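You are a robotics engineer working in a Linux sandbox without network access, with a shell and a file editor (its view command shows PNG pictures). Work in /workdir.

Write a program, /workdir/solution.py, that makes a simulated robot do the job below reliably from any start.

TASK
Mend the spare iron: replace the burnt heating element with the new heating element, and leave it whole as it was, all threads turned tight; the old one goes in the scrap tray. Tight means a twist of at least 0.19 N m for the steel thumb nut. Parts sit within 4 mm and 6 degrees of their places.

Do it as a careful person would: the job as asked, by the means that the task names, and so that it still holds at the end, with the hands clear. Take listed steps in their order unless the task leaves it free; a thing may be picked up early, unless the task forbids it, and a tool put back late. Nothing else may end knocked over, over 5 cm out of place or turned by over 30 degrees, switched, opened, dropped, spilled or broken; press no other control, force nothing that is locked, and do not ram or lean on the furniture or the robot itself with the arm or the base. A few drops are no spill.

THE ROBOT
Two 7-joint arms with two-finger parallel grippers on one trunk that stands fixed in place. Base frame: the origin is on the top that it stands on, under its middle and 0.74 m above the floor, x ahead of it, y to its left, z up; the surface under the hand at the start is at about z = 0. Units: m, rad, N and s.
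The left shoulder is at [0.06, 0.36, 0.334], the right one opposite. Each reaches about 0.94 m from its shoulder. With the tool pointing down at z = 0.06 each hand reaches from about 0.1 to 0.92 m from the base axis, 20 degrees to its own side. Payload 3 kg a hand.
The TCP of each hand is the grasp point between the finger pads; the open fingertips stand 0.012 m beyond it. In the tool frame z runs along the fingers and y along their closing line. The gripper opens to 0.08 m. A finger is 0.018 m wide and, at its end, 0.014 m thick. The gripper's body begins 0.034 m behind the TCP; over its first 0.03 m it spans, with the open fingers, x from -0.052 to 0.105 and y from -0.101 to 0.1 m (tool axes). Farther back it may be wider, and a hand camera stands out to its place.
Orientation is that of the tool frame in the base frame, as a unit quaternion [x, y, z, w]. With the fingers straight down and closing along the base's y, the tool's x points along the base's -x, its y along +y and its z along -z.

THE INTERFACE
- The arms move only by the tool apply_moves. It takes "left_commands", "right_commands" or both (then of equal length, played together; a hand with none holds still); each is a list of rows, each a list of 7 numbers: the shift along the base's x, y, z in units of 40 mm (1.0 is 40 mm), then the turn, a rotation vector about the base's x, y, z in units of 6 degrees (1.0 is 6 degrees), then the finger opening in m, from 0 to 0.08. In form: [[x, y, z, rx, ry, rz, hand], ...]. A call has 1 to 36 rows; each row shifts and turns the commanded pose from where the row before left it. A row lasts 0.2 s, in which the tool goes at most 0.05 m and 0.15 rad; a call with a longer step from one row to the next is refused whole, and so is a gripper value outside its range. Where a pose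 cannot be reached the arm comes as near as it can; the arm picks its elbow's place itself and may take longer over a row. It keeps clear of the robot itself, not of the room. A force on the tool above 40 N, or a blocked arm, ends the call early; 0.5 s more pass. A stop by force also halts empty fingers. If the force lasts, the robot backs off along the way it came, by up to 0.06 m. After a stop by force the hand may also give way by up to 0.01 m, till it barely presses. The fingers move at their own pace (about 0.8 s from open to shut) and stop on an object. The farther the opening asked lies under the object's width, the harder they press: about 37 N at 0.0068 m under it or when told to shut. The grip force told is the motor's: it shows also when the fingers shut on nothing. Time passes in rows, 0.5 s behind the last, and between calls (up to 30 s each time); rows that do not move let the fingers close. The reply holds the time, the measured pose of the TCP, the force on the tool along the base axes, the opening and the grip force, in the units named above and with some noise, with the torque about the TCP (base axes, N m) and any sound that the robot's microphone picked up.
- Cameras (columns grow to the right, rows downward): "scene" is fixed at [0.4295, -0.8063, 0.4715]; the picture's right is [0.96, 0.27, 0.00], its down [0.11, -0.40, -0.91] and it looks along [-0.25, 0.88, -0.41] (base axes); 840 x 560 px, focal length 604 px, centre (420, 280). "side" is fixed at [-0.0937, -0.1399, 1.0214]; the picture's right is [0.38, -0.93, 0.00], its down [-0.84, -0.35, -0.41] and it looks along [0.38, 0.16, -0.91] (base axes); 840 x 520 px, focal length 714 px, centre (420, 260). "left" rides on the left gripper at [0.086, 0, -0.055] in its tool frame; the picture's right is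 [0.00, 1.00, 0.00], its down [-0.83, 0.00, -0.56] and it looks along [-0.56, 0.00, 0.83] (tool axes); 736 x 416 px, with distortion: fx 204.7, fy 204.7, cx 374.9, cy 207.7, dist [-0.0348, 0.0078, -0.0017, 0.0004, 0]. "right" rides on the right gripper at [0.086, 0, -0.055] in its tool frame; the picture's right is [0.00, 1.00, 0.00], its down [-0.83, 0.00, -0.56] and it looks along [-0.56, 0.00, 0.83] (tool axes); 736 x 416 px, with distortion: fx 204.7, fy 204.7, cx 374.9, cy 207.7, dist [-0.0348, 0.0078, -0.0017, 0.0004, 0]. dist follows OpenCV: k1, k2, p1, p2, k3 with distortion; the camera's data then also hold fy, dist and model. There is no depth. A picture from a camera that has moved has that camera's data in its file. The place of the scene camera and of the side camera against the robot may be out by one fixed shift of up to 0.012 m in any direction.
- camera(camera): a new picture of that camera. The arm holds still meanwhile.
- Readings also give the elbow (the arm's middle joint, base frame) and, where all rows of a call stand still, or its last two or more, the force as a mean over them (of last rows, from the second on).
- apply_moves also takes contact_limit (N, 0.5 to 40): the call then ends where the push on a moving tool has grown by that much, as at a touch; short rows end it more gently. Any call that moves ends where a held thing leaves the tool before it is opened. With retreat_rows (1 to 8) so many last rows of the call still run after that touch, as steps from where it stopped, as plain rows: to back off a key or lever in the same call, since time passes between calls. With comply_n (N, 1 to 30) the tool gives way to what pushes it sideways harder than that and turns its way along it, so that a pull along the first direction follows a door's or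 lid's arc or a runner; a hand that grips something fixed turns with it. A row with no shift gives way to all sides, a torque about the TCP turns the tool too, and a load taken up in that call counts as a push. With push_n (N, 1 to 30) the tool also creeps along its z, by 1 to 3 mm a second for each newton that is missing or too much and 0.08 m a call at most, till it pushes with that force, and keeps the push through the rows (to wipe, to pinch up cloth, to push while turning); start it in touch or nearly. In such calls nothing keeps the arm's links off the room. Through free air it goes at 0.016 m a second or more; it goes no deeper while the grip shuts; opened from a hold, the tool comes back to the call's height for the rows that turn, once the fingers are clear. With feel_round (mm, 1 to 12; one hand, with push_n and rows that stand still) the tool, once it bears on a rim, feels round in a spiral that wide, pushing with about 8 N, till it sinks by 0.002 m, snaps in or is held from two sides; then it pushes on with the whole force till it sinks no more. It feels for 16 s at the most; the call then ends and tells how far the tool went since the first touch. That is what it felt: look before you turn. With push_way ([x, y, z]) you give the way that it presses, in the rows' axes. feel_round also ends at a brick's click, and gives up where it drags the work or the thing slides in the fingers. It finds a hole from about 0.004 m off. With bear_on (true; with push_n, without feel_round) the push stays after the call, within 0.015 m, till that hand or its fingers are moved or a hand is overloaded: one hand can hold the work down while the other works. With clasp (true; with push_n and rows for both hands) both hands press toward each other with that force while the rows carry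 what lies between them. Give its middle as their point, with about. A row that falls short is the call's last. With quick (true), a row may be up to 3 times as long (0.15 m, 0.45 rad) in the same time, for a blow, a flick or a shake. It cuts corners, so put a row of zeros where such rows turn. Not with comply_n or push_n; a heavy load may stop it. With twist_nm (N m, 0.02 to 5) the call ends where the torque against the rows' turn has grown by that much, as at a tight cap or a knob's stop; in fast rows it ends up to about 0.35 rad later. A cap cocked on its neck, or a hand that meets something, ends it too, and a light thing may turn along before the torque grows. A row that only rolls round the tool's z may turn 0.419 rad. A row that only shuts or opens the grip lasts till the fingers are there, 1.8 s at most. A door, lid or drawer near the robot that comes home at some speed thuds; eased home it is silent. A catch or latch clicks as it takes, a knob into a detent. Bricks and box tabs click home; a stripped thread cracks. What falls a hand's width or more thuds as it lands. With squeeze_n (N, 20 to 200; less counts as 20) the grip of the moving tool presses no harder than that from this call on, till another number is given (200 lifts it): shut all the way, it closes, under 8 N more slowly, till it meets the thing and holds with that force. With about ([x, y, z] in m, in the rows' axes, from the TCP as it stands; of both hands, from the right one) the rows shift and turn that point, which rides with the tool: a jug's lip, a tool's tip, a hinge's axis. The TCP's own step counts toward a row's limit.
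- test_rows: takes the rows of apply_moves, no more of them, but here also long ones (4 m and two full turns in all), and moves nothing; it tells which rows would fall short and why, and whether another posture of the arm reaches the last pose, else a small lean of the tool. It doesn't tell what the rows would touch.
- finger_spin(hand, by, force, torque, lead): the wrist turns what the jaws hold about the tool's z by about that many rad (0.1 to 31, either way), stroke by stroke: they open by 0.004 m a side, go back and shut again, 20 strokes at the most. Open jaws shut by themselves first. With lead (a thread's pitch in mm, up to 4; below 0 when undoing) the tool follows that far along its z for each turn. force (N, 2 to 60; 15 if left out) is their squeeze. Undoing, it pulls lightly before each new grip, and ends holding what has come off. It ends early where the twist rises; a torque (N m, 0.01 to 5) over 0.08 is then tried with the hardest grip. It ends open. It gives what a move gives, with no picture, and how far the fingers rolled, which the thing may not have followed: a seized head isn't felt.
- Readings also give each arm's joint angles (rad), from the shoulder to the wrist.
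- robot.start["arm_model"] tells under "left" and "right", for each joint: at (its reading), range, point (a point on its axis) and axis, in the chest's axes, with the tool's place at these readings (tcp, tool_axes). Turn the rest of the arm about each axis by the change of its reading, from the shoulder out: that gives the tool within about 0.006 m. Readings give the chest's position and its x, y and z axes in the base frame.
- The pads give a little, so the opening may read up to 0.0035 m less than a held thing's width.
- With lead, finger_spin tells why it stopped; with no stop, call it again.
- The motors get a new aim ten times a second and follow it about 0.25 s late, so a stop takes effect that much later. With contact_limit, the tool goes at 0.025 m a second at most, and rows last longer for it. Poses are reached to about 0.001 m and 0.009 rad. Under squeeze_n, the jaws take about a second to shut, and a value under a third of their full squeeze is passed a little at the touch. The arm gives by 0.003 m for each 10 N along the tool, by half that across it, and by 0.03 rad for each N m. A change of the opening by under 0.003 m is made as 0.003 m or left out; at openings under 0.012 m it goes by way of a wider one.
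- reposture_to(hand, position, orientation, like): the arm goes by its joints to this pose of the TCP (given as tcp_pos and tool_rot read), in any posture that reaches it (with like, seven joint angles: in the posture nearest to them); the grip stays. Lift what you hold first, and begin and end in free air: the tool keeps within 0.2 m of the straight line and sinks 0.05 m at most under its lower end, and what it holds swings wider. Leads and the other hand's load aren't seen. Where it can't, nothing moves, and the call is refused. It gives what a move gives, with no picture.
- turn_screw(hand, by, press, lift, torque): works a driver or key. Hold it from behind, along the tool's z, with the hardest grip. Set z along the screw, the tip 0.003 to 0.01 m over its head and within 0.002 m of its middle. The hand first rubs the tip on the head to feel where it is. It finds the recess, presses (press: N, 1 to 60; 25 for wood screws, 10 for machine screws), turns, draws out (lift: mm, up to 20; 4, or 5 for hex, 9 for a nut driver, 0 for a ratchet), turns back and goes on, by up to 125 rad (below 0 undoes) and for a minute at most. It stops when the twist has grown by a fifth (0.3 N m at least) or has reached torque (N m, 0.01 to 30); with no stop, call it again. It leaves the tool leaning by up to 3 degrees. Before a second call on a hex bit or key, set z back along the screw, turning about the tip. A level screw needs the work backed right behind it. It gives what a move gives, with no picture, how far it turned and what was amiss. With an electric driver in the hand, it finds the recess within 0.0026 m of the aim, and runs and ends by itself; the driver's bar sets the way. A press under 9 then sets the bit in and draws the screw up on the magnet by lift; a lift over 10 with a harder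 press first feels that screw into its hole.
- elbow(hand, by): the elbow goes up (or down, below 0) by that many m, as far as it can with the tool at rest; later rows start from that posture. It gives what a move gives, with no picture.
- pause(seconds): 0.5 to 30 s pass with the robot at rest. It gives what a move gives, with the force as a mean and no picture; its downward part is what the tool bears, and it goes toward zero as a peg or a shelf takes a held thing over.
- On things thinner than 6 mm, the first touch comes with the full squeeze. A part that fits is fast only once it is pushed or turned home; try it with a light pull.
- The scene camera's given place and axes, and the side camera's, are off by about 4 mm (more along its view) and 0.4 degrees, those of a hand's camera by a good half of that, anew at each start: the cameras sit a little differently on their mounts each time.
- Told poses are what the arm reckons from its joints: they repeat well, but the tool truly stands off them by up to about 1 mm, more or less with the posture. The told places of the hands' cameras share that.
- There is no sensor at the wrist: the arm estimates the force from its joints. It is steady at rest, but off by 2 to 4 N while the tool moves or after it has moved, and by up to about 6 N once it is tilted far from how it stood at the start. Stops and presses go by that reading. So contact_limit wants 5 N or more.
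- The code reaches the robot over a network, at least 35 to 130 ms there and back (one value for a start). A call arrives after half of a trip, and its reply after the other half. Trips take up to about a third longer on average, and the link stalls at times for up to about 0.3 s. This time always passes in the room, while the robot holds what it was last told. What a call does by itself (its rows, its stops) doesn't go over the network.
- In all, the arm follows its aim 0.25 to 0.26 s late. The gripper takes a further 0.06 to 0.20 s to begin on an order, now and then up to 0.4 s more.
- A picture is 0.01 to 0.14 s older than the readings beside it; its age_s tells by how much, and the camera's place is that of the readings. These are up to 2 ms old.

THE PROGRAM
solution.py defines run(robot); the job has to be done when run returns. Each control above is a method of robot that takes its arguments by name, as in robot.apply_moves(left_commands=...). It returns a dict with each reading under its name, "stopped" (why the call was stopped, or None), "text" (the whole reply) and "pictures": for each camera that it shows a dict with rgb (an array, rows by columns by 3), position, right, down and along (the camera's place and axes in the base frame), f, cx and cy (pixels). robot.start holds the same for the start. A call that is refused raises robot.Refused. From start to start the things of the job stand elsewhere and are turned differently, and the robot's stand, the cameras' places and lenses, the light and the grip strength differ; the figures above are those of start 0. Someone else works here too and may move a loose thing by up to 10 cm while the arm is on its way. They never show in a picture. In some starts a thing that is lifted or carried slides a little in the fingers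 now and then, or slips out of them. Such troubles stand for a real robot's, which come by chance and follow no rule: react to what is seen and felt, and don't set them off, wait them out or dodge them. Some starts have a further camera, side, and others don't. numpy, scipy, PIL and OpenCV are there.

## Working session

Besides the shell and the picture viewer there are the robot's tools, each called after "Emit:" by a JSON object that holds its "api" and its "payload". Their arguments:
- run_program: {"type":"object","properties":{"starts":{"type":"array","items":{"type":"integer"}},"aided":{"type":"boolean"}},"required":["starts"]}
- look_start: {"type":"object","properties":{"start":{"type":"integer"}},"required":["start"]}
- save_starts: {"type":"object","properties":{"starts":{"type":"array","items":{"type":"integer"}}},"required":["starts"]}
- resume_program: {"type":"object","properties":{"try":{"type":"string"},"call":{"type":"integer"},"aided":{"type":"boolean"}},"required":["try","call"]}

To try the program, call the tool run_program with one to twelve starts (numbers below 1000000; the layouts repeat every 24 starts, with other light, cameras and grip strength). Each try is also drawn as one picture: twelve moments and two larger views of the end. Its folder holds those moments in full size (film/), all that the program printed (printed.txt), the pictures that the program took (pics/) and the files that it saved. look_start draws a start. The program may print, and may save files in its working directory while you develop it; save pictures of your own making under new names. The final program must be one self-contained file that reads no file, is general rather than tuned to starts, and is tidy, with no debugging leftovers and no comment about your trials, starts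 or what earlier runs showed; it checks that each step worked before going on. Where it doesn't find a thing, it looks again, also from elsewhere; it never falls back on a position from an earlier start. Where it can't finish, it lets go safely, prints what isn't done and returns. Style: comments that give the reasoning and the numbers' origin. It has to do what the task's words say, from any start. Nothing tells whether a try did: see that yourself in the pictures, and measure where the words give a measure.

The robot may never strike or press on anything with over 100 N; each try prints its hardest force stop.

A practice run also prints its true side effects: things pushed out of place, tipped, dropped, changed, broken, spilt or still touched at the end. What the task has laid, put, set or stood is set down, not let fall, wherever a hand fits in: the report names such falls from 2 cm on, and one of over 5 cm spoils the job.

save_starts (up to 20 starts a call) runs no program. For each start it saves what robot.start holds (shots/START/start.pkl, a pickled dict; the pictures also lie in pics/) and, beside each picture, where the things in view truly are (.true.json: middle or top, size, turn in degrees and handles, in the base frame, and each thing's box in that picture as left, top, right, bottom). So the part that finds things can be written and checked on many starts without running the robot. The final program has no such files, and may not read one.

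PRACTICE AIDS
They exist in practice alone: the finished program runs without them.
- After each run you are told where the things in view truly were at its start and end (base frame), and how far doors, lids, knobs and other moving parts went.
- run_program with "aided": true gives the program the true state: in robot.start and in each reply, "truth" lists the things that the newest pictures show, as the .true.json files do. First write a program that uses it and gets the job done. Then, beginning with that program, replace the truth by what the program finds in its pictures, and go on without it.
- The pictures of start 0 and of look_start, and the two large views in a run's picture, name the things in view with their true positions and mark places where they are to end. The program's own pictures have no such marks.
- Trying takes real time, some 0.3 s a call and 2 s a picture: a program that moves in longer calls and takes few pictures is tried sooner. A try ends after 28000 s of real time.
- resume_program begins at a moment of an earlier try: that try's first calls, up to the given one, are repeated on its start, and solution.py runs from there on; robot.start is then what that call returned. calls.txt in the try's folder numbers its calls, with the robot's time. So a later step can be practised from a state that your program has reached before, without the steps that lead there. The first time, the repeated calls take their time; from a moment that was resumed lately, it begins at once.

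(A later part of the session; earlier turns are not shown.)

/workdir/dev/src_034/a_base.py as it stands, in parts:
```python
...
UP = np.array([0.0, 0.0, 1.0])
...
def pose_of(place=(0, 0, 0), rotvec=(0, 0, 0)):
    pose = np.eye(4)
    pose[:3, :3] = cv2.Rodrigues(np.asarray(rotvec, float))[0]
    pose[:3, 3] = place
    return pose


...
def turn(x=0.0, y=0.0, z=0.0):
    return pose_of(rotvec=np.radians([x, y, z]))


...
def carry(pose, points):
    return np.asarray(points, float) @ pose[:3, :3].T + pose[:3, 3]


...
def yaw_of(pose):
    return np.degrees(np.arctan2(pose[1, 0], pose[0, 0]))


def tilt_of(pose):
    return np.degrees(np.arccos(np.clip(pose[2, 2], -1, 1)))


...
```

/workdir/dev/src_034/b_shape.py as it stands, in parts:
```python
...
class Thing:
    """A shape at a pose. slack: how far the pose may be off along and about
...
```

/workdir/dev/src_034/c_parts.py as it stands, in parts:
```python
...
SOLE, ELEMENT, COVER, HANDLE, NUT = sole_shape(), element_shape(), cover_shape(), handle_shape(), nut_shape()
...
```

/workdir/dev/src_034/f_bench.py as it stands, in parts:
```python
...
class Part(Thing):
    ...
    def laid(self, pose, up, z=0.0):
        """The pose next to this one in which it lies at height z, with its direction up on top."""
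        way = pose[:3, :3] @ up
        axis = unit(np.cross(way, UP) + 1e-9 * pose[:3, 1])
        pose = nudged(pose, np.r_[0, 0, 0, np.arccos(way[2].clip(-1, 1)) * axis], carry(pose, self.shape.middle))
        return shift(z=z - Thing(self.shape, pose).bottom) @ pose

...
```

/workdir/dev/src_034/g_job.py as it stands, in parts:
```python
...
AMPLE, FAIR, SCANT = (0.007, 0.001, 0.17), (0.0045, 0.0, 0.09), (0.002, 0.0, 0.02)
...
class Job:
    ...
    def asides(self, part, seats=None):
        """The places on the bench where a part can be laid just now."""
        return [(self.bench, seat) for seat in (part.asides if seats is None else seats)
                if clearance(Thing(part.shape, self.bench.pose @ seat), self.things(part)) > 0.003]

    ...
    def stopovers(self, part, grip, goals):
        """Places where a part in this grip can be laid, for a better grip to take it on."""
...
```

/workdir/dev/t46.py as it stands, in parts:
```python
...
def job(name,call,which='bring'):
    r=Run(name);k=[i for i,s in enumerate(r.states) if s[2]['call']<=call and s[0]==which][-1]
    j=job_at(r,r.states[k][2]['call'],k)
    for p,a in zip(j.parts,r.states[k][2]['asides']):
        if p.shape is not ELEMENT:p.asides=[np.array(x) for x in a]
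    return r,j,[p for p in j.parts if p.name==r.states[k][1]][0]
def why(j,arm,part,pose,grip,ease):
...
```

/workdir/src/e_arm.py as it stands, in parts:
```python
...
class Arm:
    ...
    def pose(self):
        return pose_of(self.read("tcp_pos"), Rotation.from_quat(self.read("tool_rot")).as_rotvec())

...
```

```bash
cd /workdir && sed -n 268,416p src/g_job.py
```

```text
        self.tray.pose = self.bench.pose @ shift(0.05, 0.3)
        self.find(self.tray, 0.15, spun(self.tray, 90))
        self.travel(*(shift(0.34, self.bench.pose[1, 3] - y, 0.22) @ turn(z=-30) @ DOWN for y in (0.17, 0.14, 0.1)))
        self.new.pose = self.bench.pose @ shift(0.05, -0.26, LEVELS[2]) @ self.new.upright
        self.find_part(self.new)

    def recover(self, thing):
        """Backs off and finds a thing that has gone astray."""
        arm = self.arm
        if not arm.part:
            arm.jaws(min(arm.read("gripper_width") + 0.018, 0.08))
        arm.feel(shift(z=np.clip(0.21 - arm.pose[2, 3], 0.0, 0.1)) @ arm.pose, limit=15)
        iron = [self.sole, *self.seated()]
        if thing in iron:
            if arm.part:     # it would hide the iron
                self.bring(arm.part, self.asides(arm.part), 0.015)
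            # The whole iron may have been moved. Its uppermost wide part shows best where to.
            lead = self.cover if self.cover in iron else self.sole
            before = lead.pose
            self.find(lead, 0.12, spun(lead, 60))
            for other in iron:
                if other is not lead:
                    other.pose = lead.pose @ inverse(before) @ other.pose
            self.look_over(self.sole)
        if thing is self.tray:
            self.find(thing, 0.15, spun(thing, 90))
        elif thing is not self.sole:
            self.find_part(thing)

    def persist(self, step, *arguments):
        """Does a step, and finds again whatever turns out to have moved."""
        while True:
            try:
                return step(*arguments)
            except Astray as astray:
                self.patience -= 1
                if self.patience < 0:
                    raise Trouble(f"{astray}, after too many mishaps") from None
                thing = astray.thing
            self.persist(self.recover, thing)

    # -- Planning ------------------------------------------------------------

    def above(self, part, pose):
        """The pose, straight up from this one, from which a part can go sideways."""
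        on_iron = np.linalg.norm((carry(pose, part.shape.middle) - self.sole.middle)[:2]) < 0.07
        rise = max(STUD_TOP + 0.018 - Thing(part.shape, pose).bottom, 0.03) if on_iron else 0.05
        return shift(z=rise) @ pose

    def leaving(self, part, pose):
        """Where the hand goes once it has let go. From under the handle's bar,
        a finger can only come out backwards."""
        return pose @ shift(z=-0.05) if part is self.handle else shift(z=0.04) @ pose

    def workable(self, arm, part, pose, grip, ease):
        """Whether the open hand can go down to a part at a pose, with that much room."""
        room, floor, spare = ease
        low = pose @ grip.pose
        if arm.hand(low, grip.opening).bottom < floor:
            return False
        high = self.above(part, pose) @ grip.pose
        return (all(arm.chain.can_follow([step], spare) for step in (low, high, self.leaving(part, low)))
                and all(clearance(arm.hand(step, grip.opening), self.things(part), room) >= room
                        for step in [low] + between(low, high, stride=0.02)))

    def choose(self, arm, part, start, grip, goals, *eases):
        """The first of the goals to which a part in this grip can be carried."""
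        load = Thing(part.shape, inverse(grip.pose))
        for ease, (base, seat) in itertools.product(eases, goals):
            pose = base.pose @ seat
            if self.workable(arm, part, pose, grip, ease) and route(
                    arm, start, self.above(part, pose) @ grip.pose, self.things(part), grip.width, load):
                return base, seat
        return None

    def asides(self, part, seats=None):
        """The places on the bench where a part can be laid just now."""
        return [(self.bench, seat) for seat in (part.asides if seats is None else seats)
                if clearance(Thing(part.shape, self.bench.pose @ seat), self.things(part)) > 0.003]

    def free_spots(self, part):
        """The five roomiest spots of the parking that lie 5 cm apart, at all yaws."""
        origin, spots = self.bench.pose[:3, 3], []
        room = room_at(self.parking[:, None] + 0.01 * UP, [self.tray, *self.things(part)], origin)
        for spot in self.parking[np.argsort(-room)]:
            if all(np.linalg.norm(spot - other) > 0.05 for other in spots):
                spots.append(spot)
        return [pose_of(spot - origin) @ turn(z=yaw) for spot in spots[:5] for yaw in range(-180, 180, 45)]

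    def stopovers(self, part, grip, goals):
        """Places where a part in this grip can be laid, for a better grip to take it on."""
        better = [(arm, other) for arm in (self.left, self.right) for other in part.grips
                  if any(self.workable(arm, part, base.pose @ seat, other, SCANT) for base, seat in goals)]

        def useful(seat):
            pose = self.bench.pose @ seat
            return misfit(part, pose) > 0.02 and any(
                self.workable(arm, part, pose, other, FAIR) for arm, other in better)

        seats = [seat for seat in part.asides if useful(seat)]
        if part.shape is not ELEMENT:
            # A fallen part is stood up in stages, each with a less slanting grip than the last.
            better += [(self.left, other) for other in part.makeshifts if other.slant < grip.slant - 15]
            for tilt in (tilt for tilt in part.tilts if tilt >= 0 and abs(grip.slant - tilt) < 75):
                lying = part.tipped(grip, tilt)
                spots = [spot for spot in self.free_spots(part) if useful(spot @ lying)]
                # Where the hand can't lean all the way, the part's weight does the rest.
                for short in np.sign(grip.slant - tilt) * np.array([0, 8, 12, 16]):
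                    seats += [spot @ part.tipped(grip, tilt + short) for spot in spots]
        return self.asides(part, seats)

    def plan(self, part, goals):
        """An arm and a grip with which a part can be both taken and put."""
        both = (self.left, self.right)
        # Only the elements have stopovers on the right hand's side.
        for direct, eases, arms in ((True, (AMPLE, SCANT), both),
                                    (False, (AMPLE, SCANT), both if part.shape is ELEMENT else both[:1]),
                                    (False, (GRAZING,), both)):
            grips = part.grips if direct else part.grips + part.makeshifts
            # Among makeshifts that slant alike, those with the most room come first.
            kinds = itertools.groupby(grips, lambda grip: grip if grip in part.grips else round(grip.slant))
            for ease, grip, arm in (way for _, kind in kinds for way in itertools.product(eases, kind, arms)):
                high = self.above(part, part.pose) @ grip.pose
                # Where the hand has met something, only a proper grip gets a second try.
                balks = sum(agree(part.pose @ grip.pose, pose, 0.006, 0.2) for pose in self.balked)
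                if (balks <= direct and self.workable(arm, part, part.pose, grip, ease)
                        and route(arm, READY[arm.side], high, self.things(), grip.opening)):
                    places = goals if direct else self.stopovers(part, grip, goals)
                    if self.choose(arm, part, high, grip, places, ease):
                        return arm, grip
        raise Astray(part, "can be taken by neither hand as it seems to lie")

    # -- Taking and putting --------------------------------------------------

    def reach_round(self, part, grip):
        """Brings the open fingers round a part, looking at each stage of the way."""
        arm = self.arm
        arm.jaws(grip.opening)
        self.travel(shift(z=0.05) @ part.pose @ grip.pose)
        arm.prepare(part.pose @ grip.pose)
        views = [arm.view()]
        self.track(part, views)
        low = part.pose @ grip.pose
        if (arm.feel(shift(z=0.03) @ low) or arm.feel(low)) and arm.pose[2, 3] > low[2, 3] + 0.003:
            self.balked.append(low)
            raise Astray(part, "is in the fingers' way")
        self.track(part, views + [arm.view()])
        if np.linalg.norm(pose_gap(arm.pose, part.pose @ grip.pose)[:2]) > 0.0005:
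            arm.play([at_height(part.pose @ grip.pose, arm.pose[2, 3])])
```

```bash
cd /workdir && cat src/e_arm.py; cat dev/x7.py; cat dev/build.sh
```

```text
# ---------------------------------------------------------------------------
# The arms.
# ---------------------------------------------------------------------------

DOWN = turn(y=180)           # fingers down, closing along y, camera toward the robot
# A wall shelf overhangs the bench, out of all the hand cameras' sight. These
# are its two lower front corners (x, z) with the robot standing at its nearest.
SHELF = ((0.223, 0.714), (0.243, 0.694))
# Left to itself the elbow rides high, into that shelf. So it is kept swung
# inward: most when the arm points ahead, less when it points across, where
# the camera mast is near. These are bearings of the wrist and their swings.
SWINGS = ((-65, -35, -10), (25, 33, 48))
HEADROOM = 0.085             # the forearm's radius of 0.06, and 0.025 to spare
WRIST_ROOM = 0.067           # the wrist's radius of 0.055, and 0.012 to spare
# The mast's foot and direction. Nearer than 0.08 m to it, the robot throws its
# elbow over to the other side, through the shelf; MAST_ROOM stays clear of that.
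MAST, MAST_ROOM = (np.array([0, 0, 0.1]), unit(np.array([-0.1, 0, 0.45]))), 0.098
# The same holds nearer than this to the middle of the other arm's shoulder:
# for the forearm's axis, and for the hub that stands 0.08 m inward from the wrist.
SHOULDER_ROOM = np.array([[0.252], [0.184]])
# Joint angles of either arm in such a posture, with the wrist straight ahead.
AHEAD = np.array([-1.5, -0.55, 1.5, 2.4, 0.75, 0.9, 0.0])


def roll_of(change):
    """The share of a change of pose that is a turn about z, in rad."""
    return np.arctan2(change[1, 0] - change[0, 1], change[0, 0] + change[1, 1])


def between(start, end, roll=0.0, stride=0.03):
    """Poses along a straight line, a row apart. Of the two ways round the
    tool's z, it takes the one nearer to roll."""
    change = inverse(start) @ end
    roll += (roll_of(change) - roll + np.pi) % (2 * np.pi) - np.pi
    lean = rotvec_of(change @ pose_of(rotvec=-roll * UP))
    way = end[:3, 3] - start[:3, 3]
    count = int(max(np.linalg.norm(way) / stride, (abs(roll) + np.linalg.norm(lean)) / 0.14)) + 1
    return [pose_of(k * way) @ start @ pose_of(rotvec=k * lean) @ pose_of(rotvec=k * roll * UP)
            for k in np.arange(1, count + 1) / count]


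class Chain:
    """An arm's joints, to foresee which poses it can take. tall: the things
    on the bench that stand high enough for the wrist to meet them."""

    def __init__(self, model, chest, tall):
        self.at, self.tall = np.array(model["at"]), tall
        self.low, self.high = np.array(model["range"]).T
        # A straighter shoulder, elbow or wrist leaves the arm's motion ill defined.
        self.high[1], self.low[[3, 5]] = -0.08, (0.5, 0.25)
        # The elbow can't be swung while one of these is within 0.2 rad of its end.
        self.low[[0, 2]] += 0.22
        self.high[[0, 2]] -= 0.22
        self.points, self.axes = np.array(model["point"]) + chest, unit(np.array(model["axis"]))
        self.skew = np.cross(np.eye(3), self.axes[:, None])
        self.tool = pose_of(np.add(model["tcp"], chest), rotvec_of(np.array(model["tool_axes"]).T))
        self.side = np.sign(self.points[1, 1])

    def place(self, angles):
        """The tool's pose, and each joint's point and axis."""
        change = (angles - self.at)[:, None, None]
        turns = np.tile(np.eye(4), (7, 1, 1))
        turns[:, :3, :3] += np.sin(change) * self.skew + (1 - np.cos(change)) * self.skew @ self.skew
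        turns[:, :3, 3] = self.points - dot(turns[:, :3, :3], self.points[:, None])
        for k in range(1, 7):
            turns[k] = turns[k - 1] @ turns[k]
        points = dot(turns[:, :3, :3], self.points[:, None]) + turns[:, :3, 3]
        return turns[6] @ self.tool, points, dot(turns[:, :3, :3], self.axes[:, None])

    def swing(self, points, extra=0.0):
        """How far the elbow is swung inward and how far it should be, in
        degrees, and the way in which it would have to go."""
        line, upper = unit(points[4] - points[1]), points[3] - points[1]
        inward = unit(np.array([line[1], -line[0], 0])) * self.side
        top = unit(UP - line[2] * line)
        wanted = np.interp(np.degrees(np.arctan2(line[1] * self.side, line[0])), *SWINGS) + extra
        way = np.cos(np.radians(wanted)) * inward - np.sin(np.radians(wanted)) * top
        return np.degrees(np.arctan2(upper @ inward, upper @ top)), wanted, way

    def posture(self, pose, angles=None, swung=True, extra=0.0):
        """The joint angles for a pose, or None: with the elbow swung as it should
        be (or extra degrees more), or else as the robot finds them, by the least
        change. Given the angles of a pose nearby, the wrist rolls on from them."""
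        fresh = angles is None
        if fresh:
            angles = AHEAD.copy()
            x, y = (pose[:3, 3] - self.points[1])[:2]
            angles[0] -= self.side * np.arctan2(y, x)
            angles[6] -= self.side * roll_of(inverse(self.place(angles)[0]) @ pose)
        for _ in range(25):
            tool, points, axes = self.place(angles)
            way = self.swing(points, extra)[2] * swung
            gap = np.append(pose_gap(tool, pose), way @ (points[1] - points[3]))
            if np.abs(gap).max() < 0.001:
                middle = (self.low[6] + self.high[6]) / 2
                return angles - np.eye(7)[6] * fresh * 2 * np.pi * round((angles[6] - middle) / (2 * np.pi))
            moves = np.cross(axes[:, None], [tool[:3, 3], points[3]] - points[:, None])
            rates = np.column_stack([moves[:, 0], axes, moves[:, 1] @ way * (np.arange(7) < 3)])
            step = rates @ np.linalg.solve(rates.T @ rates + 1e-5 * np.eye(7), gap)
            angles = angles + step * min(1, 0.5 / np.abs(step).max())
        return None

    def room(self, angles):
        """How much room is left to each joint's limits, and to the shelf, the
        mast, the other shoulder and the tall things."""
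        _, points, axes = self.place(angles)
        forearm = points[4] + np.linspace(0, 0.31, 8)[:, None] * axes[4] * self.side
        links = np.vstack([forearm, points[3] + np.linspace(-0.06, 0.06, 3)[:, None] * axes[3]])
        wrist = np.array([forearm[:2], points[4] - np.outer((0.0, 0.08), axes[5]) * self.side])
        shelf = min(np.hypot((x - links[:, 0]).clip(0), (z - links[:, 2]).clip(0)).min() for x, z in SHELF)
        mast = np.linalg.norm(np.cross(links - MAST[0], MAST[1]), axis=1).min()
        shoulder = np.linalg.norm(wrist - points[1] * [1, -1, 1], axis=2) - SHOULDER_ROOM
        tall = min([thing.distance(wrist).min() for thing in self.tall if thing.pose is not None], default=1)
        return np.r_[np.minimum(angles - self.low, self.high - angles),
                     shelf - HEADROOM, mast - MAST_ROOM, shoulder.min(), tall - WRIST_ROOM]

    def can_follow(self, path, spare):
        """Whether each joint keeps spare rad from its limits along a path, and
        the arm has room. A tight start may be left, but not kept."""
        angles, least = None, None
        for pose in path:
            angles = self.posture(pose, angles)
            if angles is None:
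                return False
            room = self.room(angles) - np.repeat([spare, 0.004], (7, 4))
            least = np.minimum(room - 0.01, 0) if least is None else least
            if np.any(room < least):
                return False
        return room.min() >= 0

    def leeway(self, angles):
        """The room, and how much farther the elbow may drift either way, in rad."""
        swing, wanted, _ = self.swing(self.place(angles)[1])
        return np.r_[self.room(angles), np.radians([swing - max(10, wanted - 20), wanted + 18 - swing])]

    def stretch(self, angles, path):
        """How many rows of a path pass before the leeway is used up."""
        least = np.minimum(self.leeway(angles) - 0.001, 0)
        for count, pose in enumerate(path):
            before, angles = angles, self.posture(pose, angles, swung=False)
            if angles is None or np.any(self.leeway(angles) < least):
                return count
            # Where the shoulder spins under a nearly upright upper arm, a degree decides which way the elbow goes.
            if angles[1] > -0.3 and abs(angles[0] - before[0]) > 0.15:
                return count
        return len(path)


@functools.lru_cache(maxsize=None)
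def hand_shape(millimetres, in_view=False):
    return solid(*gripper(millimetres / 1000)[3 if in_view else 0:])


class Astray(Trouble):
    """A thing is not where it was thought to be, and has to be looked for."""

    def __init__(self, thing, sign):
        super().__init__(f"the {thing.name} {sign}")
        self.thing = thing


class Arm:
    """One arm with its camera. readings are shared: each reply tells of both."""

    def __init__(self, robot, side, readings, tall):
        self.robot, self.side, self.readings = robot, side, readings
        self.chain = Chain(robot.start["arm_model"][side], np.array(robot.start["chest position"]), tall)
        self.mount, self.calibrated = np.zeros(6), False
        self.opening = 0.08
        # The part in the fingers, the same as a thing in the tool frame, and its grip.
        self.part = self.load = self.grip = None

    def read(self, name):
        return self.readings[f"{self.side}_{name}"]

    @property
    def pose(self):
        return pose_of(self.read("tcp_pos"), Rotation.from_quat(self.read("tool_rot")).as_rotvec())

    @property
    def angles(self):
        return np.array(self.read("joint angles"))

    @property
    def hold(self):
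        """The grip as it was last seen to be."""
        return Grip(inverse(self.load.pose), self.grip.width)

    @property
    def flipped(self):
        """Whether the shoulder or the elbow has gone over to its other side."""
        return self.angles[1] > 0 or self.chain.swing(self.chain.place(self.angles)[1])[0] < 3

    def hand(self, pose, opening=None, in_view=False):
        opening = self.read("gripper_width") if opening is None else opening
        return Thing(hand_shape(round(1000 * opening), in_view), pose)

    def call(self, control, **arguments):
        """Gives a control to the robot; tells why it stopped, if it did."""
        try:
            reply = getattr(self.robot, control)(**arguments)
        except self.robot.Refused as refusal:
            raise Trouble(f"the {self.side} arm refused to move: {refusal}") from None
        self.readings.update(reply)
        if self.part:
            self.part.pose = self.pose @ self.load.pose
            # The pads give by up to 3.5 mm; any narrower, and they are empty.
            if self.read("gripper_width") < self.grip.width - 0.005:
                raise Astray(self.forget(), "is not in the fingers")
        return reply["stopped"] or ""

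    def view(self):
        picture = self.robot.camera(camera=self.side)["pictures"][self.side]
        return View(picture, self.mount, self.hand(self.pose, in_view=True))

    def forget(self):
        part, self.part, self.load, self.grip = self.part, None, None, None
        return part

    def play(self, path, rest=2, **options):
        """Runs through the poses and lets the arm settle; tells why it stopped."""
        units = np.repeat([0.04, np.radians(6)], 3)
        steps = [pose_gap(a, b) / units for a, b in zip([self.pose] + path, path)] + [np.zeros(6)] * rest
        rows = [step.tolist() + [self.opening] for step in steps]
        return self.call("apply_moves", **{f"{self.side}_commands": rows}, **options)

    def reposture(self, angles):
        pose = self.chain.place(angles)[0]
        stopped = self.call("reposture_to", hand=self.side, position=pose[:3, 3].tolist(),
                            orientation=Rotation.from_matrix(pose[:3, :3]).as_quat().tolist(), like=angles.tolist())
        if stopped:
            raise Trouble(f"the {self.side} arm could not change its posture: {stopped}")

    def set_elbow(self, path=()):
        """Swings the elbow so that it stays in bounds for as much of a path as can be."""
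        pose, chain = self.pose, self.chain
        postures = (chain.posture(pose, self.angles, extra=extra) for extra in (0, -6, 6, -12, 12))
        angles = max((a for a in postures if a is not None), default=self.angles,
                     key=lambda a: (min(chain.room(a).min(), 0), chain.stretch(a, path)))
        now, then = chain.place(self.angles)[1], chain.place(angles)[1]
        # Lowering a flipped elbow would only swing it farther out.
        if abs(chain.swing(now)[0] - chain.swing(then)[0]) > 3 and not self.flipped:
            self.call("elbow", hand=self.side, by=then[3, 2] - now[3, 2])

    def prepare(self, goal):
        """Sets the elbow for a straight move beforehand. The tool's true place
        changes a little with the posture, so that comes before the last look."""
        path = between(self.pose, goal, stride=0.015)
        if self.chain.stretch(self.angles, path) < len(path):
            self.set_elbow(path)

    def follow(self, path, **touch):
        """Goes along a path, halting wherever the elbow has to be set. With a
        contact_limit it may end at a touch, and tells whether it did."""
        while path:
            count = self.chain.stretch(self.angles, path[:24])
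            if count < min(len(path), 5):
                self.set_elbow(path[:24])
                count = max(self.chain.stretch(self.angles, path[:24]), 2)
            # Over a long way the elbow's drift is hard to foresee, so it is read anew in between.
            count = count if touch else min(count, 12)
            piece, path = path[:count], path[count:]
            stopped = self.play(piece, rest=0 if path else 2, **touch)
            if stopped and touch:
                return True
            if stopped or not agree(self.pose, piece[-1], 0.008, 0.06):
                raise Trouble(f"the {self.side} hand did not get to {piece[-1][:3, 3].round(3)} {stopped}")
        return False

    def move(self, goal, stride=0.03):
        self.follow(between(self.pose, goal, stride=stride))

    def feel(self, goal, stride=0.005, limit=6):
        """A slow straight move that ends at a touch; tells whether it did.
        The force estimate is off by up to 4 N in motion, hence 6 N."""
        return self.follow(between(self.pose, goal, stride=stride), contact_limit=limit)

    def sweep(self, way):
        """How far the wrist can roll that way, in rad. It stays 0.2 short of what
        limits it, as the robot does. More than 2 would swing the elbow too far."""
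        path = [self.pose @ pose_of(rotvec=0.1 * k * way * UP) for k in range(1, 23)]
        return 0.1 * max(self.chain.stretch(self.angles, path) - 2, 0)

    def jaws(self, opening):
        self.opening = opening
        self.play([], rest=4, squeeze_n=200)




# ---- practice only: let parts go on their way, to try finding and taking up fallen ones
NATURAL = [[0.3678, 0.1739, 0.3707], [0.3868, 0.1124, 0.4584], [0.5095, -0.0151, 0.3593]]
_mend = Job.mend


def hold(j, part):
    if not j.arm.part:
        arm, grip = j.plan(part, [(j.sole, part.seat)])
        j.wake(arm)
        j.reach_round(part, grip)
        j.lift(part, grip)


def drop(j, part, goals, lo=0.0):
    j.persist(hold, j, part)
    arm = j.arm
    grip = arm.hold
    base, seat = j.choose(arm, part, arm.pose, grip, goals, AMPLE, SCANT, BARE)
    ends = [j.above(part, j.sole.pose @ part.seat) @ grip.pose, j.above(part, base.pose @ seat) @ grip.pose]
    far = max(ends, key=lambda p: np.linalg.norm(p[:3, 3] - arm.pose[:3, 3]))
    path = j.way_to(far)
    top = max(p[2, 3] for p in path)
    ks = [k for k, p in enumerate(path) if p[2, 3] > top - 0.001]
    k = ks[int(j.rng.uniform(lo, 0.8) * len(ks))]
    arm.follow(path[:k])
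    arm.forget()
    arm.opening = grip.width + 0.01
    arm.follow(path[k:min(k + 8, ks[-1] + 1)])
    arm.jaws(grip.opening)
    say(f"DROPPED {part.name} from {np.round(part.middle, 3)}")
    j.patience, j.balked = 8, []
    j.persist(j.recover, part)
    j.persist(j.bring, part, goals, 0.015)
    say(f"RECOVERED {part.name} patience {j.patience}")


def mend(j):
    p = np.array(ROBOT.start['pictures']['left']['position'])
    if min(np.abs(p - q).max() for q in NATURAL) < 0.001:
        return _mend(j)
    j.rng = np.random.default_rng(int(abs(p).sum() * 1e4))
    j.survey()
    stack = [j.cover, j.handle, *j.nuts[::-1]]
    hands = [j.left.hand(pose @ j.burnt.grips[0].pose) for pose in (j.burnt.pose, j.tray.pose @ j.scrap_seats()[0][1])]
    allot_parking(stack, j.parking, j.things(*stack), hands + [j.tray], j.bench.pose[:3, 3])
    for nut in j.nuts:
        j.patience = 8
        j.persist(j.unscrew, nut)
        try:
            for _ in range(3):
                if ROBOT.t < 2600:
                    drop(j, nut, j.asides(nut))
            j.persist(j.bring, nut, j.asides(nut), 0.015)
        except Trouble as e:
            say(f"LOST {nut.name}: {e}")
            j.let_go()
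            nut.pose = nut.pose if 'nowhere' not in str(e) else shift(2, 2)
    j.patience = 8
    h = j.handle
    j.persist(j.bring, h, j.asides(h), 0.015)
    lean = j.rng.choice([15, 30, 42])
    for grip in [g for g in h.makeshifts if round(g.slant) == lean]:
        if j.workable(j.left, h, h.pose, grip, SCANT) and j.way_to(j.above(h, h.pose) @ grip.pose):
            say(f"LEAN {lean}")

            def across():
                j.reach_round(h, grip)
                j.lift(h, grip)
                j.put([(j.sole, h.seat)])
            j.persist(across)
            j.persist(j.bring, h, j.asides(h), 0.015)
            say(f"LEANED {lean}")
            break
    if ROBOT.t < 3000:
        j.persist(j.bring, j.cover, j.asides(j.cover), 0.015)
        drop(j, j.burnt, j.scrap_seats())
    if ROBOT.t < 3000:
        part = (j.cover, h)[j.rng.integers(2)]
        drop(j, part, j.asides(part))


Job.mend = mend
# dev/build.sh final | dev [extra.py]
cd /workdir
cat src/[a-z]_*.py > solution.py
if [ "$1" = dev ]; then cat dev/wrap.py $2 >> solution.py; fi
python3 -m py_compile solution.py && wc -l solution.py
```

```bash
cd /workdir && cat dev/t46.py dev/rep.py dev/c.sh; ls runs | tail -14; sh dev/c.sh 034_139 'DROPPED|plan|RECOV|LOST|found' 2>/dev/null | tail -30
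```

```text
import sys,time
sys.path.insert(0,'/workdir/dev')
from rep import *
np.set_printoptions(precision=3,suppress=True,linewidth=200)
def job(name,call,which='bring'):
    r=Run(name);k=[i for i,s in enumerate(r.states) if s[2]['call']<=call and s[0]==which][-1]
    j=job_at(r,r.states[k][2]['call'],k)
    for p,a in zip(j.parts,r.states[k][2]['asides']):
        if p.shape is not ELEMENT:p.asides=[np.array(x) for x in a]
    return r,j,[p for p in j.parts if p.name==r.states[k][1]][0]
def why(j,arm,part,pose,grip,ease):
    room,floor,spare=ease;low=pose@grip.pose
    if arm.hand(low,grip.opening).bottom<floor:return 'floor'
    high=j.above(part,pose)@grip.pose
    for nm,step in (('low',low),('high',high),('leave',j.leaving(part,low))):
        a=arm.chain.posture(step)
        if a is None:return 'noik'
        rm=arm.chain.room(a)-np.repeat([spare,.004],(7,4))
        if rm.min()<0:return ['q1','q2','q3','q4','q5','q6','q7','shelf','mast','shoulder','tall'][rm.argmin()]
    for step in [low]+between(low,high,stride=.02):
        for t in j.things(part):
            if clearance(arm.hand(step,grip.opening),[t],room)<room:return getattr(t,'name','room')
    if pose is part.pose and not route(arm,READY[arm.side],high,j.things(),grip.opening):return 'route'
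    return 'OK'
if __name__=='__main__':
  import collections
  for name,call in (('028_start12',352),('028_start8',254),('028_start12',247),('028_start5',177)):
    r,j,part=job(name,call)
    print(name,part.middle,'axis',part.pose[:3,2],'bench',j.bench.pose[:3,3],'aside',(j.bench.pose@part.asides[0])[:3,3])
    for arm in (j.left,j.right):
        w=[why(j,arm,part,part.pose,g,SCANT) for g in part.grips+part.makeshifts]
        print('  ',arm.side,dict(collections.Counter(w)),[(i,round((part.grips+part.makeshifts)[i].slant)) for i,x in enumerate(w) if x=='OK'])
import sys,glob,pickle
sys.path.insert(0,'/workdir/dev')
from lib import *
from PIL import Image
class Run:
    def __init__(s,name):
        s.d=sorted(glob.glob(f'/workdir/runs/{name}*'))[0] if 'start' not in name else f'/workdir/runs/{name}'
        s.start,s.log,s.states=pickle.load(open(s.d+'/log.pkl','rb'))
        files=[f for f in sorted(glob.glob(s.d+'/pics/*.png'),key=lambda f:int(f.split('/')[-1].split('_')[0])) if not f.split('/')[-1].startswith('000')]
        s.pics=[None];st=dict(s.start);s.reads=[]
        for n,(name,k,r) in enumerate(s.log):
            st={**st,**r};s.reads.append(st)
            if r.get('pictures'): s.pics.append((n+1,k['camera'],st))
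        s.files=[None]+files[len(files)-(len(s.pics)-1):] if len(files)>=len(s.pics)-1 else None
    def mount(s,h='left'): return np.array(s.states[-1][2]['mounts'][h=='right'][0]) if s.states else np.zeros(6)
    def view(s,p):
        n,h,st=s.pics[p];c=dict(st['pictures'][h]);c['rgb']=np.array(Image.open(s.files[p]).convert('RGB'))
        tool=pose_of(st[h+'_tcp_pos'],Rotation.from_quat(st[h+'_tool_rot']).as_rotvec())
        v=View(c,s.mount(h),Thing(hand_shape(round(1000*st[h+'_gripper_width']),True),tool));v.rgb=c['rgb'];v.tool=tool;v.truth=st.get('truth',[]);v.st=st;return v
def full(v,ths=(),tag='',sc=1): 
    if ths: return draw(v,ths,sc=sc,crop=(0,0,736,416),tag=tag)
    im=v.rgb[:,:,::-1].copy();cv2.putText(im,str(tag),(3,14),0,.5,(0,255,255));return im
exec(open('/workdir/src/g_job.py').read(),globals())
def job_at(r,call,state=-1):
    class Rb: start={**r.start,**{k:v for k,v in r.reads[call-1].items() if k!='pictures'}}
    j=Job(Rb);s=r.states[state][2]
    for t,p in zip((j.bench,j.mat,j.sole,j.tray,j.leaflet,*j.parts),s['poses']): t.pose=None if p is None else np.array(p)
    for a,m in zip((j.left,j.right),s['mounts']): a.mount[:]=m[0];a.calibrated=m[1];a.opening=m[2]
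    j.arm=j.left
    return j
# dev/c.sh RUN PATTERN : compact filtered log
grep -h -E "$2" /workdir/runs/$1/say.txt | sed -E 's/ p[0-9]+ [0-9]+s//; s/, / /g; s/ +/ /g; s/(rear|front) nut//; s/ yaw -?[0-9.]+//; s/ ERR/ E/; s/found part/fp/; s/ cpu [0-9.]+//; s/([0-9])\.[0-9]([] ])/\1\2/g; s/0\.([0-9][0-9])/.\1/g' | cut -c1-${W:-125}
033_start122
033_start127
034_start113
034_start119
034_start127
034_start128
034_start129
034_start130
034_start131
034_start132
034_start133
034_start134
034_start135
034_start139
```

```bash
cd /workdir && tail -62 runs/034_start139/say.txt | grep -v 'force on' | cut -c1-170 | head -36; ls runs/034_start139 | head
```

```text
[937 p244 2872s]   set_down handle -> True over home 0.4 tilt 101
[940 p245 2876s]    search span 0.15 n 496 cpu 15.8 match 0.77 seen 716 at [442.0, 418.0, 24.0] yaw 88 tilt 101
[942 p245 2895s]    elbow {'hand': 'left', 'by': -0.068} p=[0.4541, 0.4215, 0.1334] F=[2.7, 2.7, 0.9] w=0.0494 STOP= 
[947 p247 2901s] found part handle 0:0.28 52:0.00 90:0.69 180:0.00 at [441.7, 417.5, 23.1] yaw 90.4 tilt 101.4 ERR [-0.3, -0.5, 1.1] -179.6 Ttilt 101
[947 p247 2901s] plan handle cpu 4.7 left grip [38]
[950 p248 2936s]   track handle n1 m 0.74 s 718 at [442.0, 417.9, 23.1] yaw 90.3 tilt 101.3 ERR [-0.0, -0.1, 1.1] -179.7 Ttilt 101
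[953 p249 2941s]   track handle n2 m 0.61 s 642 at [442.3, 417.8, 23.0] yaw 90.4 tilt 101.3 ERR [0.3, -0.2, 1.0] -179.6 Ttilt 101
[956 p250 2945s]   weigh handle SLID m 0.68 c 0.68 s 700 w 0.0356 slid [0.4, -0.1, -0.3] [-0.6, -0.8, 0.2] at [441.7, 418.7, 72.8] yaw 88.3 tilt 100.5 ERR [0.7, 0.7, 0.8]
[958 p251 2951s]   weigh handle m 0.68 c 0.68 s 696 w 0.0356 slid [0.2, -0.0, -0.5] [-0.6, -0.6, 0.2] at [443.3, 417.9, 72.5] yaw 88.3 tilt 101.2 ERR [0.3, 0.9, 0.5] 178.
[961 p251 2961s]   set_down handle -> True over home 0.8 tilt 101
[964 p252 2964s]    search span 0.15 n 496 cpu 15.1 match 0.76 seen 720 at [442.0, 418.0, 24.0] yaw 88 tilt 101
[969 p254 2988s] found part handle 0:0.29 52:0.00 90:0.71 180:0.00 at [441.6, 417.3, 22.8] yaw 89.9 tilt 101.8 ERR [-0.4, -0.7, 0.8] 179.9 Ttilt 101
[969 p254 2988s] plan handle cpu 2.4 left grip [38]
[972 p255 3022s]   track handle n1 m 0.73 s 723 at [442.1, 417.8, 22.9] yaw 89.9 tilt 101.8 ERR [0.1, -0.2, 0.9] 179.9 Ttilt 101
[975 p256 3027s]   track handle n2 m 0.51 s 647 at [442.3, 418.0, 22.9] yaw 90.0 tilt 101.8 ERR [0.3, 0.0, 0.9] 180.0 Ttilt 101
[979 p257 3032s]   weigh handle m 0.62 c 0.66 s 681 w 0.0359 slid [-0.3, 0.2, -0.5] [0.0, -0.3, -0.0] at [441.7, 418.0, 72.3] yaw 89.3 tilt 101.3 ERR [-0.3, 0.0, 0.3] -17
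[981 p258 3037s]   weigh handle m 0.66 c 0.68 s 689 w 0.0359 slid [0.2, 0.1, -0.4] [0.0, -0.3, -0.1] at [443.0, 417.9, 72.7] yaw 92.3 tilt 101.2 ERR [0.0, 0.9, 0.7] -177.
[984 p258 3047s]   set_down handle -> True over home 1.3 tilt 101
[987 p259 3050s]    search span 0.15 n 496 cpu 14.1 match 0.77 seen 712 at [443.0, 418.0, 24.0] yaw 88 tilt 101
[992 p261 3072s] found part handle 0:0.29 52:0.00 90:0.70 180:0.00 at [442.1, 417.7, 22.8] yaw 90.1 tilt 101.9 ERR [0.1, -0.3, 0.8] -179.9 Ttilt 101
[992 p261 3072s] plan handle cpu 1.9 left grip [38]
[995 p262 3104s]   track handle n1 m 0.70 s 722 at [442.4, 417.6, 22.9] yaw 90.1 tilt 101.9 ERR [0.4, -0.4, 0.9] -179.9 Ttilt 101
[998 p263 3109s]   track handle n2 m 0.50 s 650 at [442.6, 418.1, 22.9] yaw 90.4 tilt 101.8 ERR [0.6, 0.1, 0.9] -179.6 Ttilt 101
[1001 p264 3113s]   weigh handle SLID m 0.68 c 0.68 s 711 w 0.0305 slid [2.0, -0.0, -0.5] [-0.3, -1.4, -0.9] at [443.0, 419.2, 73.4] yaw 88.2 tilt 100.6 ERR [0.0, 0.2, 0.
[1003 p265 3119s]   weigh handle m 0.67 c 0.68 s 711 w 0.0302 slid [1.8, 0.2, -0.9] [-0.3, -1.4, -0.8] at [442.5, 417.8, 71.9] yaw 90.7 tilt 101.1 ERR [0.5, 0.8, 0.9] 179
[1006 p265 3129s]   set_down handle -> True over home 1.5 tilt 101
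[1009 p266 3133s]    search span 0.15 n 496 cpu 14.2 match 0.76 seen 726 at [442.0, 419.0, 24.0] yaw 89 tilt 101
[1014 p268 3155s] found part handle 0:0.30 52:0.00 90:0.71 180:0.00 at [441.4, 417.9, 22.5] yaw 90.7 tilt 101.8 ERR [-0.6, -0.1, 0.5] -179.3 Ttilt 101
[1014 p268 3155s] plan handle cpu 3.6 left grip [38]
[1017 p269 3190s]   track handle n1 m 0.68 s 718 at [441.2, 417.9, 22.6] yaw 90.6 tilt 101.7 ERR [-0.8, -0.1, 0.6] -179.4 Ttilt 101
[1020 p270 3194s]   track handle n2 m 0.56 s 647 at [441.9, 418.3, 22.6] yaw 90.9 tilt 101.7 ERR [-0.1, 0.3, 0.6] -179.1 Ttilt 101
[1024 p271 3199s]   weigh handle SLID m 0.68 c 0.68 s 693 w 0.0354 slid [0.5, -0.1, -0.7] [-0.4, -1.4, -0.3] at [442.3, 418.7, 73.6] yaw 90.0 tilt 100.6 ERR [0.3, 0.7, 0.
[1026 p272 3204s]   weigh handle m 0.68 c 0.69 s 689 w 0.0354 slid [0.1, 0.2, -0.7] [-0.4, -1.3, -0.3] at [442.8, 417.3, 72.0] yaw 90.0 tilt 100.6 ERR [0.8, 0.3, 1.0] -18
[1029 p272 3213s]   set_down handle -> True over home 1.2 tilt 101
[1032 p273 3216s]    search span 0.15 n 496 cpu 15.1 match 0.77 seen 718 at [442.0, 418.0, 24.0] yaw 88 tilt 101
[1037 p275 3239s] found part handle 0:0.30 52:0.00 90:0.71 180:0.00 at [441.5, 417.4, 22.5] yaw 90.4 tilt 101.8 ERR [-0.5, -0.6, 0.5] -179.6 Ttilt 101
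calls.txt
film
film.png
log.pkl
pics
printed.txt
say.txt
solution.py
```

```bash
cd /workdir/dev && cat > t80.py <<'E'
from t46 import *
import collections
r,j,part=job('034_start139',1037)
print(part.name,[ (s[0],s[1],s[2]['call']) for s in r.states[-4:]])
print('bench',j.bench.pose[:3,3],'tray',j.tray.middle,'cover',j.cover.middle,'burnt',j.burnt.middle,[n.middle for n in j.nuts],'aside',(j.bench.pose@part.asides[0])[:3,3],len(j.asides(part)))
for sgn in (1,-1):
    p=part.laid(turn(z=90),carry(turn(y=sgn*101),UP),0);p=pose_of(np.r_[.4415,.4174,0]-Thing(HANDLE,p).middle*[1,1,0])@p
    part.pose=p;print(yaw_of(p),tilt_of(p),p[:3,2])
    goals=j.asides(part)
    for i,g in enumerate(part.grips+part.makeshifts):
        if g.slant>60:
            w=why(j,j.left,part,part.pose,g,SCANT)
            if w=='floor':continue
            extra=''
            if w=='OK':
                pl=j.stopovers(part,g,goals)
                extra=(len(pl),dict(collections.Counter((round(tilt_of(s)),why(j,j.left,part,b.pose@s,g,SCANT)) for b,s in pl)))
            print(i,round(g.slant),w,why(j,j.left,part,part.pose.copy(),g,FAIR),extra)
E
OMP_NUM_THREADS=1 python3 t80.py
```

```text
handle [('bring', 'burnt element', 847), ('recover', 'handle', 884), ('bring', 'handle', 899), ('let_go', '', 1083)]
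bench [ 0.232 -0.047  0.   ] tray [0.277 0.256 0.015] cover [0.472 0.253 0.026] burnt [0.265 0.244 0.016] [array([0.302, 0.36 , 0.021]), array([0.396, 0.313, 0.009])] aside [ 0.417  0.395 -0.052] 1
-90.00000000000001 101.0 [-0.    -0.982 -0.191]
18 68 q6 q6 
19 68 q6 q6 
20 68 cover cover 
21 68 OK OK (134, {(0, 'floor'): 34, (8, 'floor'): 33, (12, 'floor'): 33, (16, 'floor'): 34})
26 72 front nut q6 
27 72 OK q6 (134, {(0, 'floor'): 34, (8, 'floor'): 33, (12, 'floor'): 33, (16, 'floor'): 34})
28 72 cover cover 
29 72 OK OK (134, {(0, 'floor'): 34, (8, 'floor'): 33, (12, 'floor'): 33, (16, 'floor'): 34})
34 101 OK OK (82, {(0, 'floor'): 1, (101, 'q7'): 2, (101, 'OK'): 15, (101, 'room'): 1, (101, 'tall'): 1, (93, 'q7'): 1, (93, 'OK'): 16, (93, 'room'): 2, (93, 'tall'): 1, (89, 'OK'): 16, (89, 'room'): 1, (89, 'tall'): 3, (85, 'OK'): 18, (85, 'room'): 1, (85, 'tall'): 3})
35 101 OK OK (78, {(0, 'floor'): 1, (101, 'OK'): 15, (101, 'q7'): 2, (101, 'room'): 1, (101, 'tall'): 1, (109, 'OK'): 16, (109, 'tall'): 2, (109, 'q7'): 1, (113, 'OK'): 16, (113, 'tall'): 2, (113, 'q7'): 1, (117, 'OK'): 17, (117, 'tall'): 2, (117, 'q7'): 1})
36 101 OK OK (82, {(0, 'floor'): 1, (101, 'OK'): 16, (101, 'tall'): 2, (101, 'q7'): 1, (93, 'OK'): 15, (93, 'q7'): 3, (93, 'tall'): 2, (89, 'OK'): 14, (89, 'q7'): 3, (89, 'tall'): 3, (85, 'OK'): 15, (85, 'q7'): 3, (85, 'tall'): 4})
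37 101 OK OK (78, {(0, 'floor'): 1, (101, 'q7'): 3, (101, 'OK'): 14, (101, 'tall'): 2, (109, 'q7'): 2, (109, 'OK'): 14, (109, 'room'): 2, (109, 'tall'): 1, (113, 'OK'): 15, (113, 'q7'): 1, (113, 'room'): 2, (113, 'tall'): 1, (117, 'OK'): 17, (117, 'room'): 3})
-90.00000000000001 101.0 [ 0.     0.982 -0.191]
22 68 OK OK (130, {(0, 'floor'): 34, (8, 'floor'): 32, (12, 'floor'): 32, (16, 'floor'): 32})
23 68 OK OK (130, {(0, 'floor'): 34, (8, 'q5'): 8, (8, 'room'): 3, (8, 'tall'): 9, (8, 'q1'): 6, (8, 'OK'): 5, (8, 'leaflet'): 1, (12, 'q5'): 8, (12, 'room'): 3, (12, 'tall'): 11, (12, 'q1'): 4, (12, 'OK'): 5, (12, 'leaflet'): 1, (16, 'q5'): 6, (16, 'OK'): 9, (16, 'tall'): 12, (16, 'q4'): 1, (16, 'q6'): 1, (16, 'q1'): 1, (16, 'cover'): 1, (16, 'room'): 1})
24 68 OK OK (130, {(0, 'floor'): 34, (8, 'floor'): 32, (12, 'floor'): 32, (16, 'floor'): 32})
25 68 OK OK (130, {(0, 'floor'): 34, (8, 'q5'): 4, (8, 'q6'): 4, (8, 'cover'): 1, (8, 'tall'): 8, (8, 'q1'): 7, (8, 'room'): 2, (8, 'OK'): 6, (12, 'q5'): 6, (12, 'cover'): 1, (12, 'tall'): 9, (12, 'q1'): 6, (12, 'room'): 2, (12, 'OK'): 6, (12, 'q6'): 2, (16, 'q5'): 6, (16, 'cover'): 1, (16, 'tall'): 9, (16, 'OK'): 10, (16, 'rear nut'): 1, (16, 'room'): 1, (16, 'q1'): 2, (16, 'q6'): 2})
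30 72 OK OK (130, {(0, 'floor'): 34, (8, 'floor'): 32, (12, 'floor'): 32, (16, 'floor'): 32})
31 72 OK OK (130, {(0, 'floor'): 34, (8, 'q5'): 8, (8, 'room'): 3, (8, 'tall'): 8, (8, 'q1'): 10, (8, 'cover'): 1, (8, 'leaflet'): 1, (8, 'OK'): 1, (12, 'q5'): 8, (12, 'room'): 3, (12, 'tall'): 9, (12, 'q1'): 6, (12, 'OK'): 5, (12, 'leaflet'): 1, (16, 'q5'): 8, (16, 'room'): 3, (16, 'tall'): 11, (16, 'q1'): 4, (16, 'OK'): 5, (16, 'leaflet'): 1})
32 72 OK OK (130, {(0, 'floor'): 34, (8, 'floor'): 32, (12, 'floor'): 32, (16, 'floor'): 32})
33 72 OK OK (130, {(0, 'floor'): 34, (8, 'q5'): 4, (8, 'q6'): 4, (8, 'leaflet'): 1, (8, 'tall'): 8, (8, 'q1'): 11, (8, 'room'): 1, (8, 'OK'): 3, (12, 'q5'): 4, (12, 'q6'): 4, (12, 'cover'): 1, (12, 'tall'): 8, (12, 'q1'): 7, (12, 'room'): 2, (12, 'OK'): 6, (16, 'q5'): 6, (16, 'cover'): 1, (16, 'tall'): 9, (16, 'q1'): 6, (16, 'room'): 2, (16, 'OK'): 6, (16, 'q6'): 2})
38 101 OK OK (76, {(0, 'floor'): 1, (101, 'q7'): 3, (101, 'OK'): 13, (101, 'room'): 1, (101, 'tall'): 1, (109, 'q7'): 2, (109, 'OK'): 15, (109, 'room'): 1, (109, 'tall'): 1, (113, 'OK'): 16, (113, 'q7'): 1, (113, 'room'): 1, (113, 'tall'): 1, (117, 'OK'): 17, (117, 'room'): 2})
39 101 OK OK (78, {(0, 'floor'): 1, (101, 'OK'): 15, (101, 'q7'): 1, (101, 'room'): 1, (101, 'tall'): 1, (93, 'OK'): 15, (93, 'q7'): 3, (93, 'tall'): 1, (89, 'OK'): 14, (89, 'q7'): 3, (89, 'tall'): 2, (85, 'OK'): 15, (85, 'q7'): 3, (85, 'tall'): 3})
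40 101 OK OK (76, {(0, 'floor'): 1, (101, 'OK'): 14, (101, 'q7'): 2, (101, 'room'): 1, (101, 'tall'): 1, (109, 'OK'): 16, (109, 'tall'): 2, (109, 'q7'): 1, (113, 'OK'): 16, (113, 'tall'): 2, (113, 'q7'): 1, (117, 'OK'): 16, (117, 'tall'): 2, (117, 'q7'): 1})
41 101 OK OK (78, {(0, 'floor'): 1, (101, 'q7'): 2, (101, 'OK'): 14, (101, 'room'): 1, (101, 'tall'): 1, (93, 'q7'): 1, (93, 'OK'): 15, (93, 'room'): 2, (93, 'tall'): 1, (89, 'OK'): 15, (89, 'room'): 1, (89, 'tall'): 3, (85, 'OK'): 17, (85, 'room'): 1, (85, 'tall'): 3})
```

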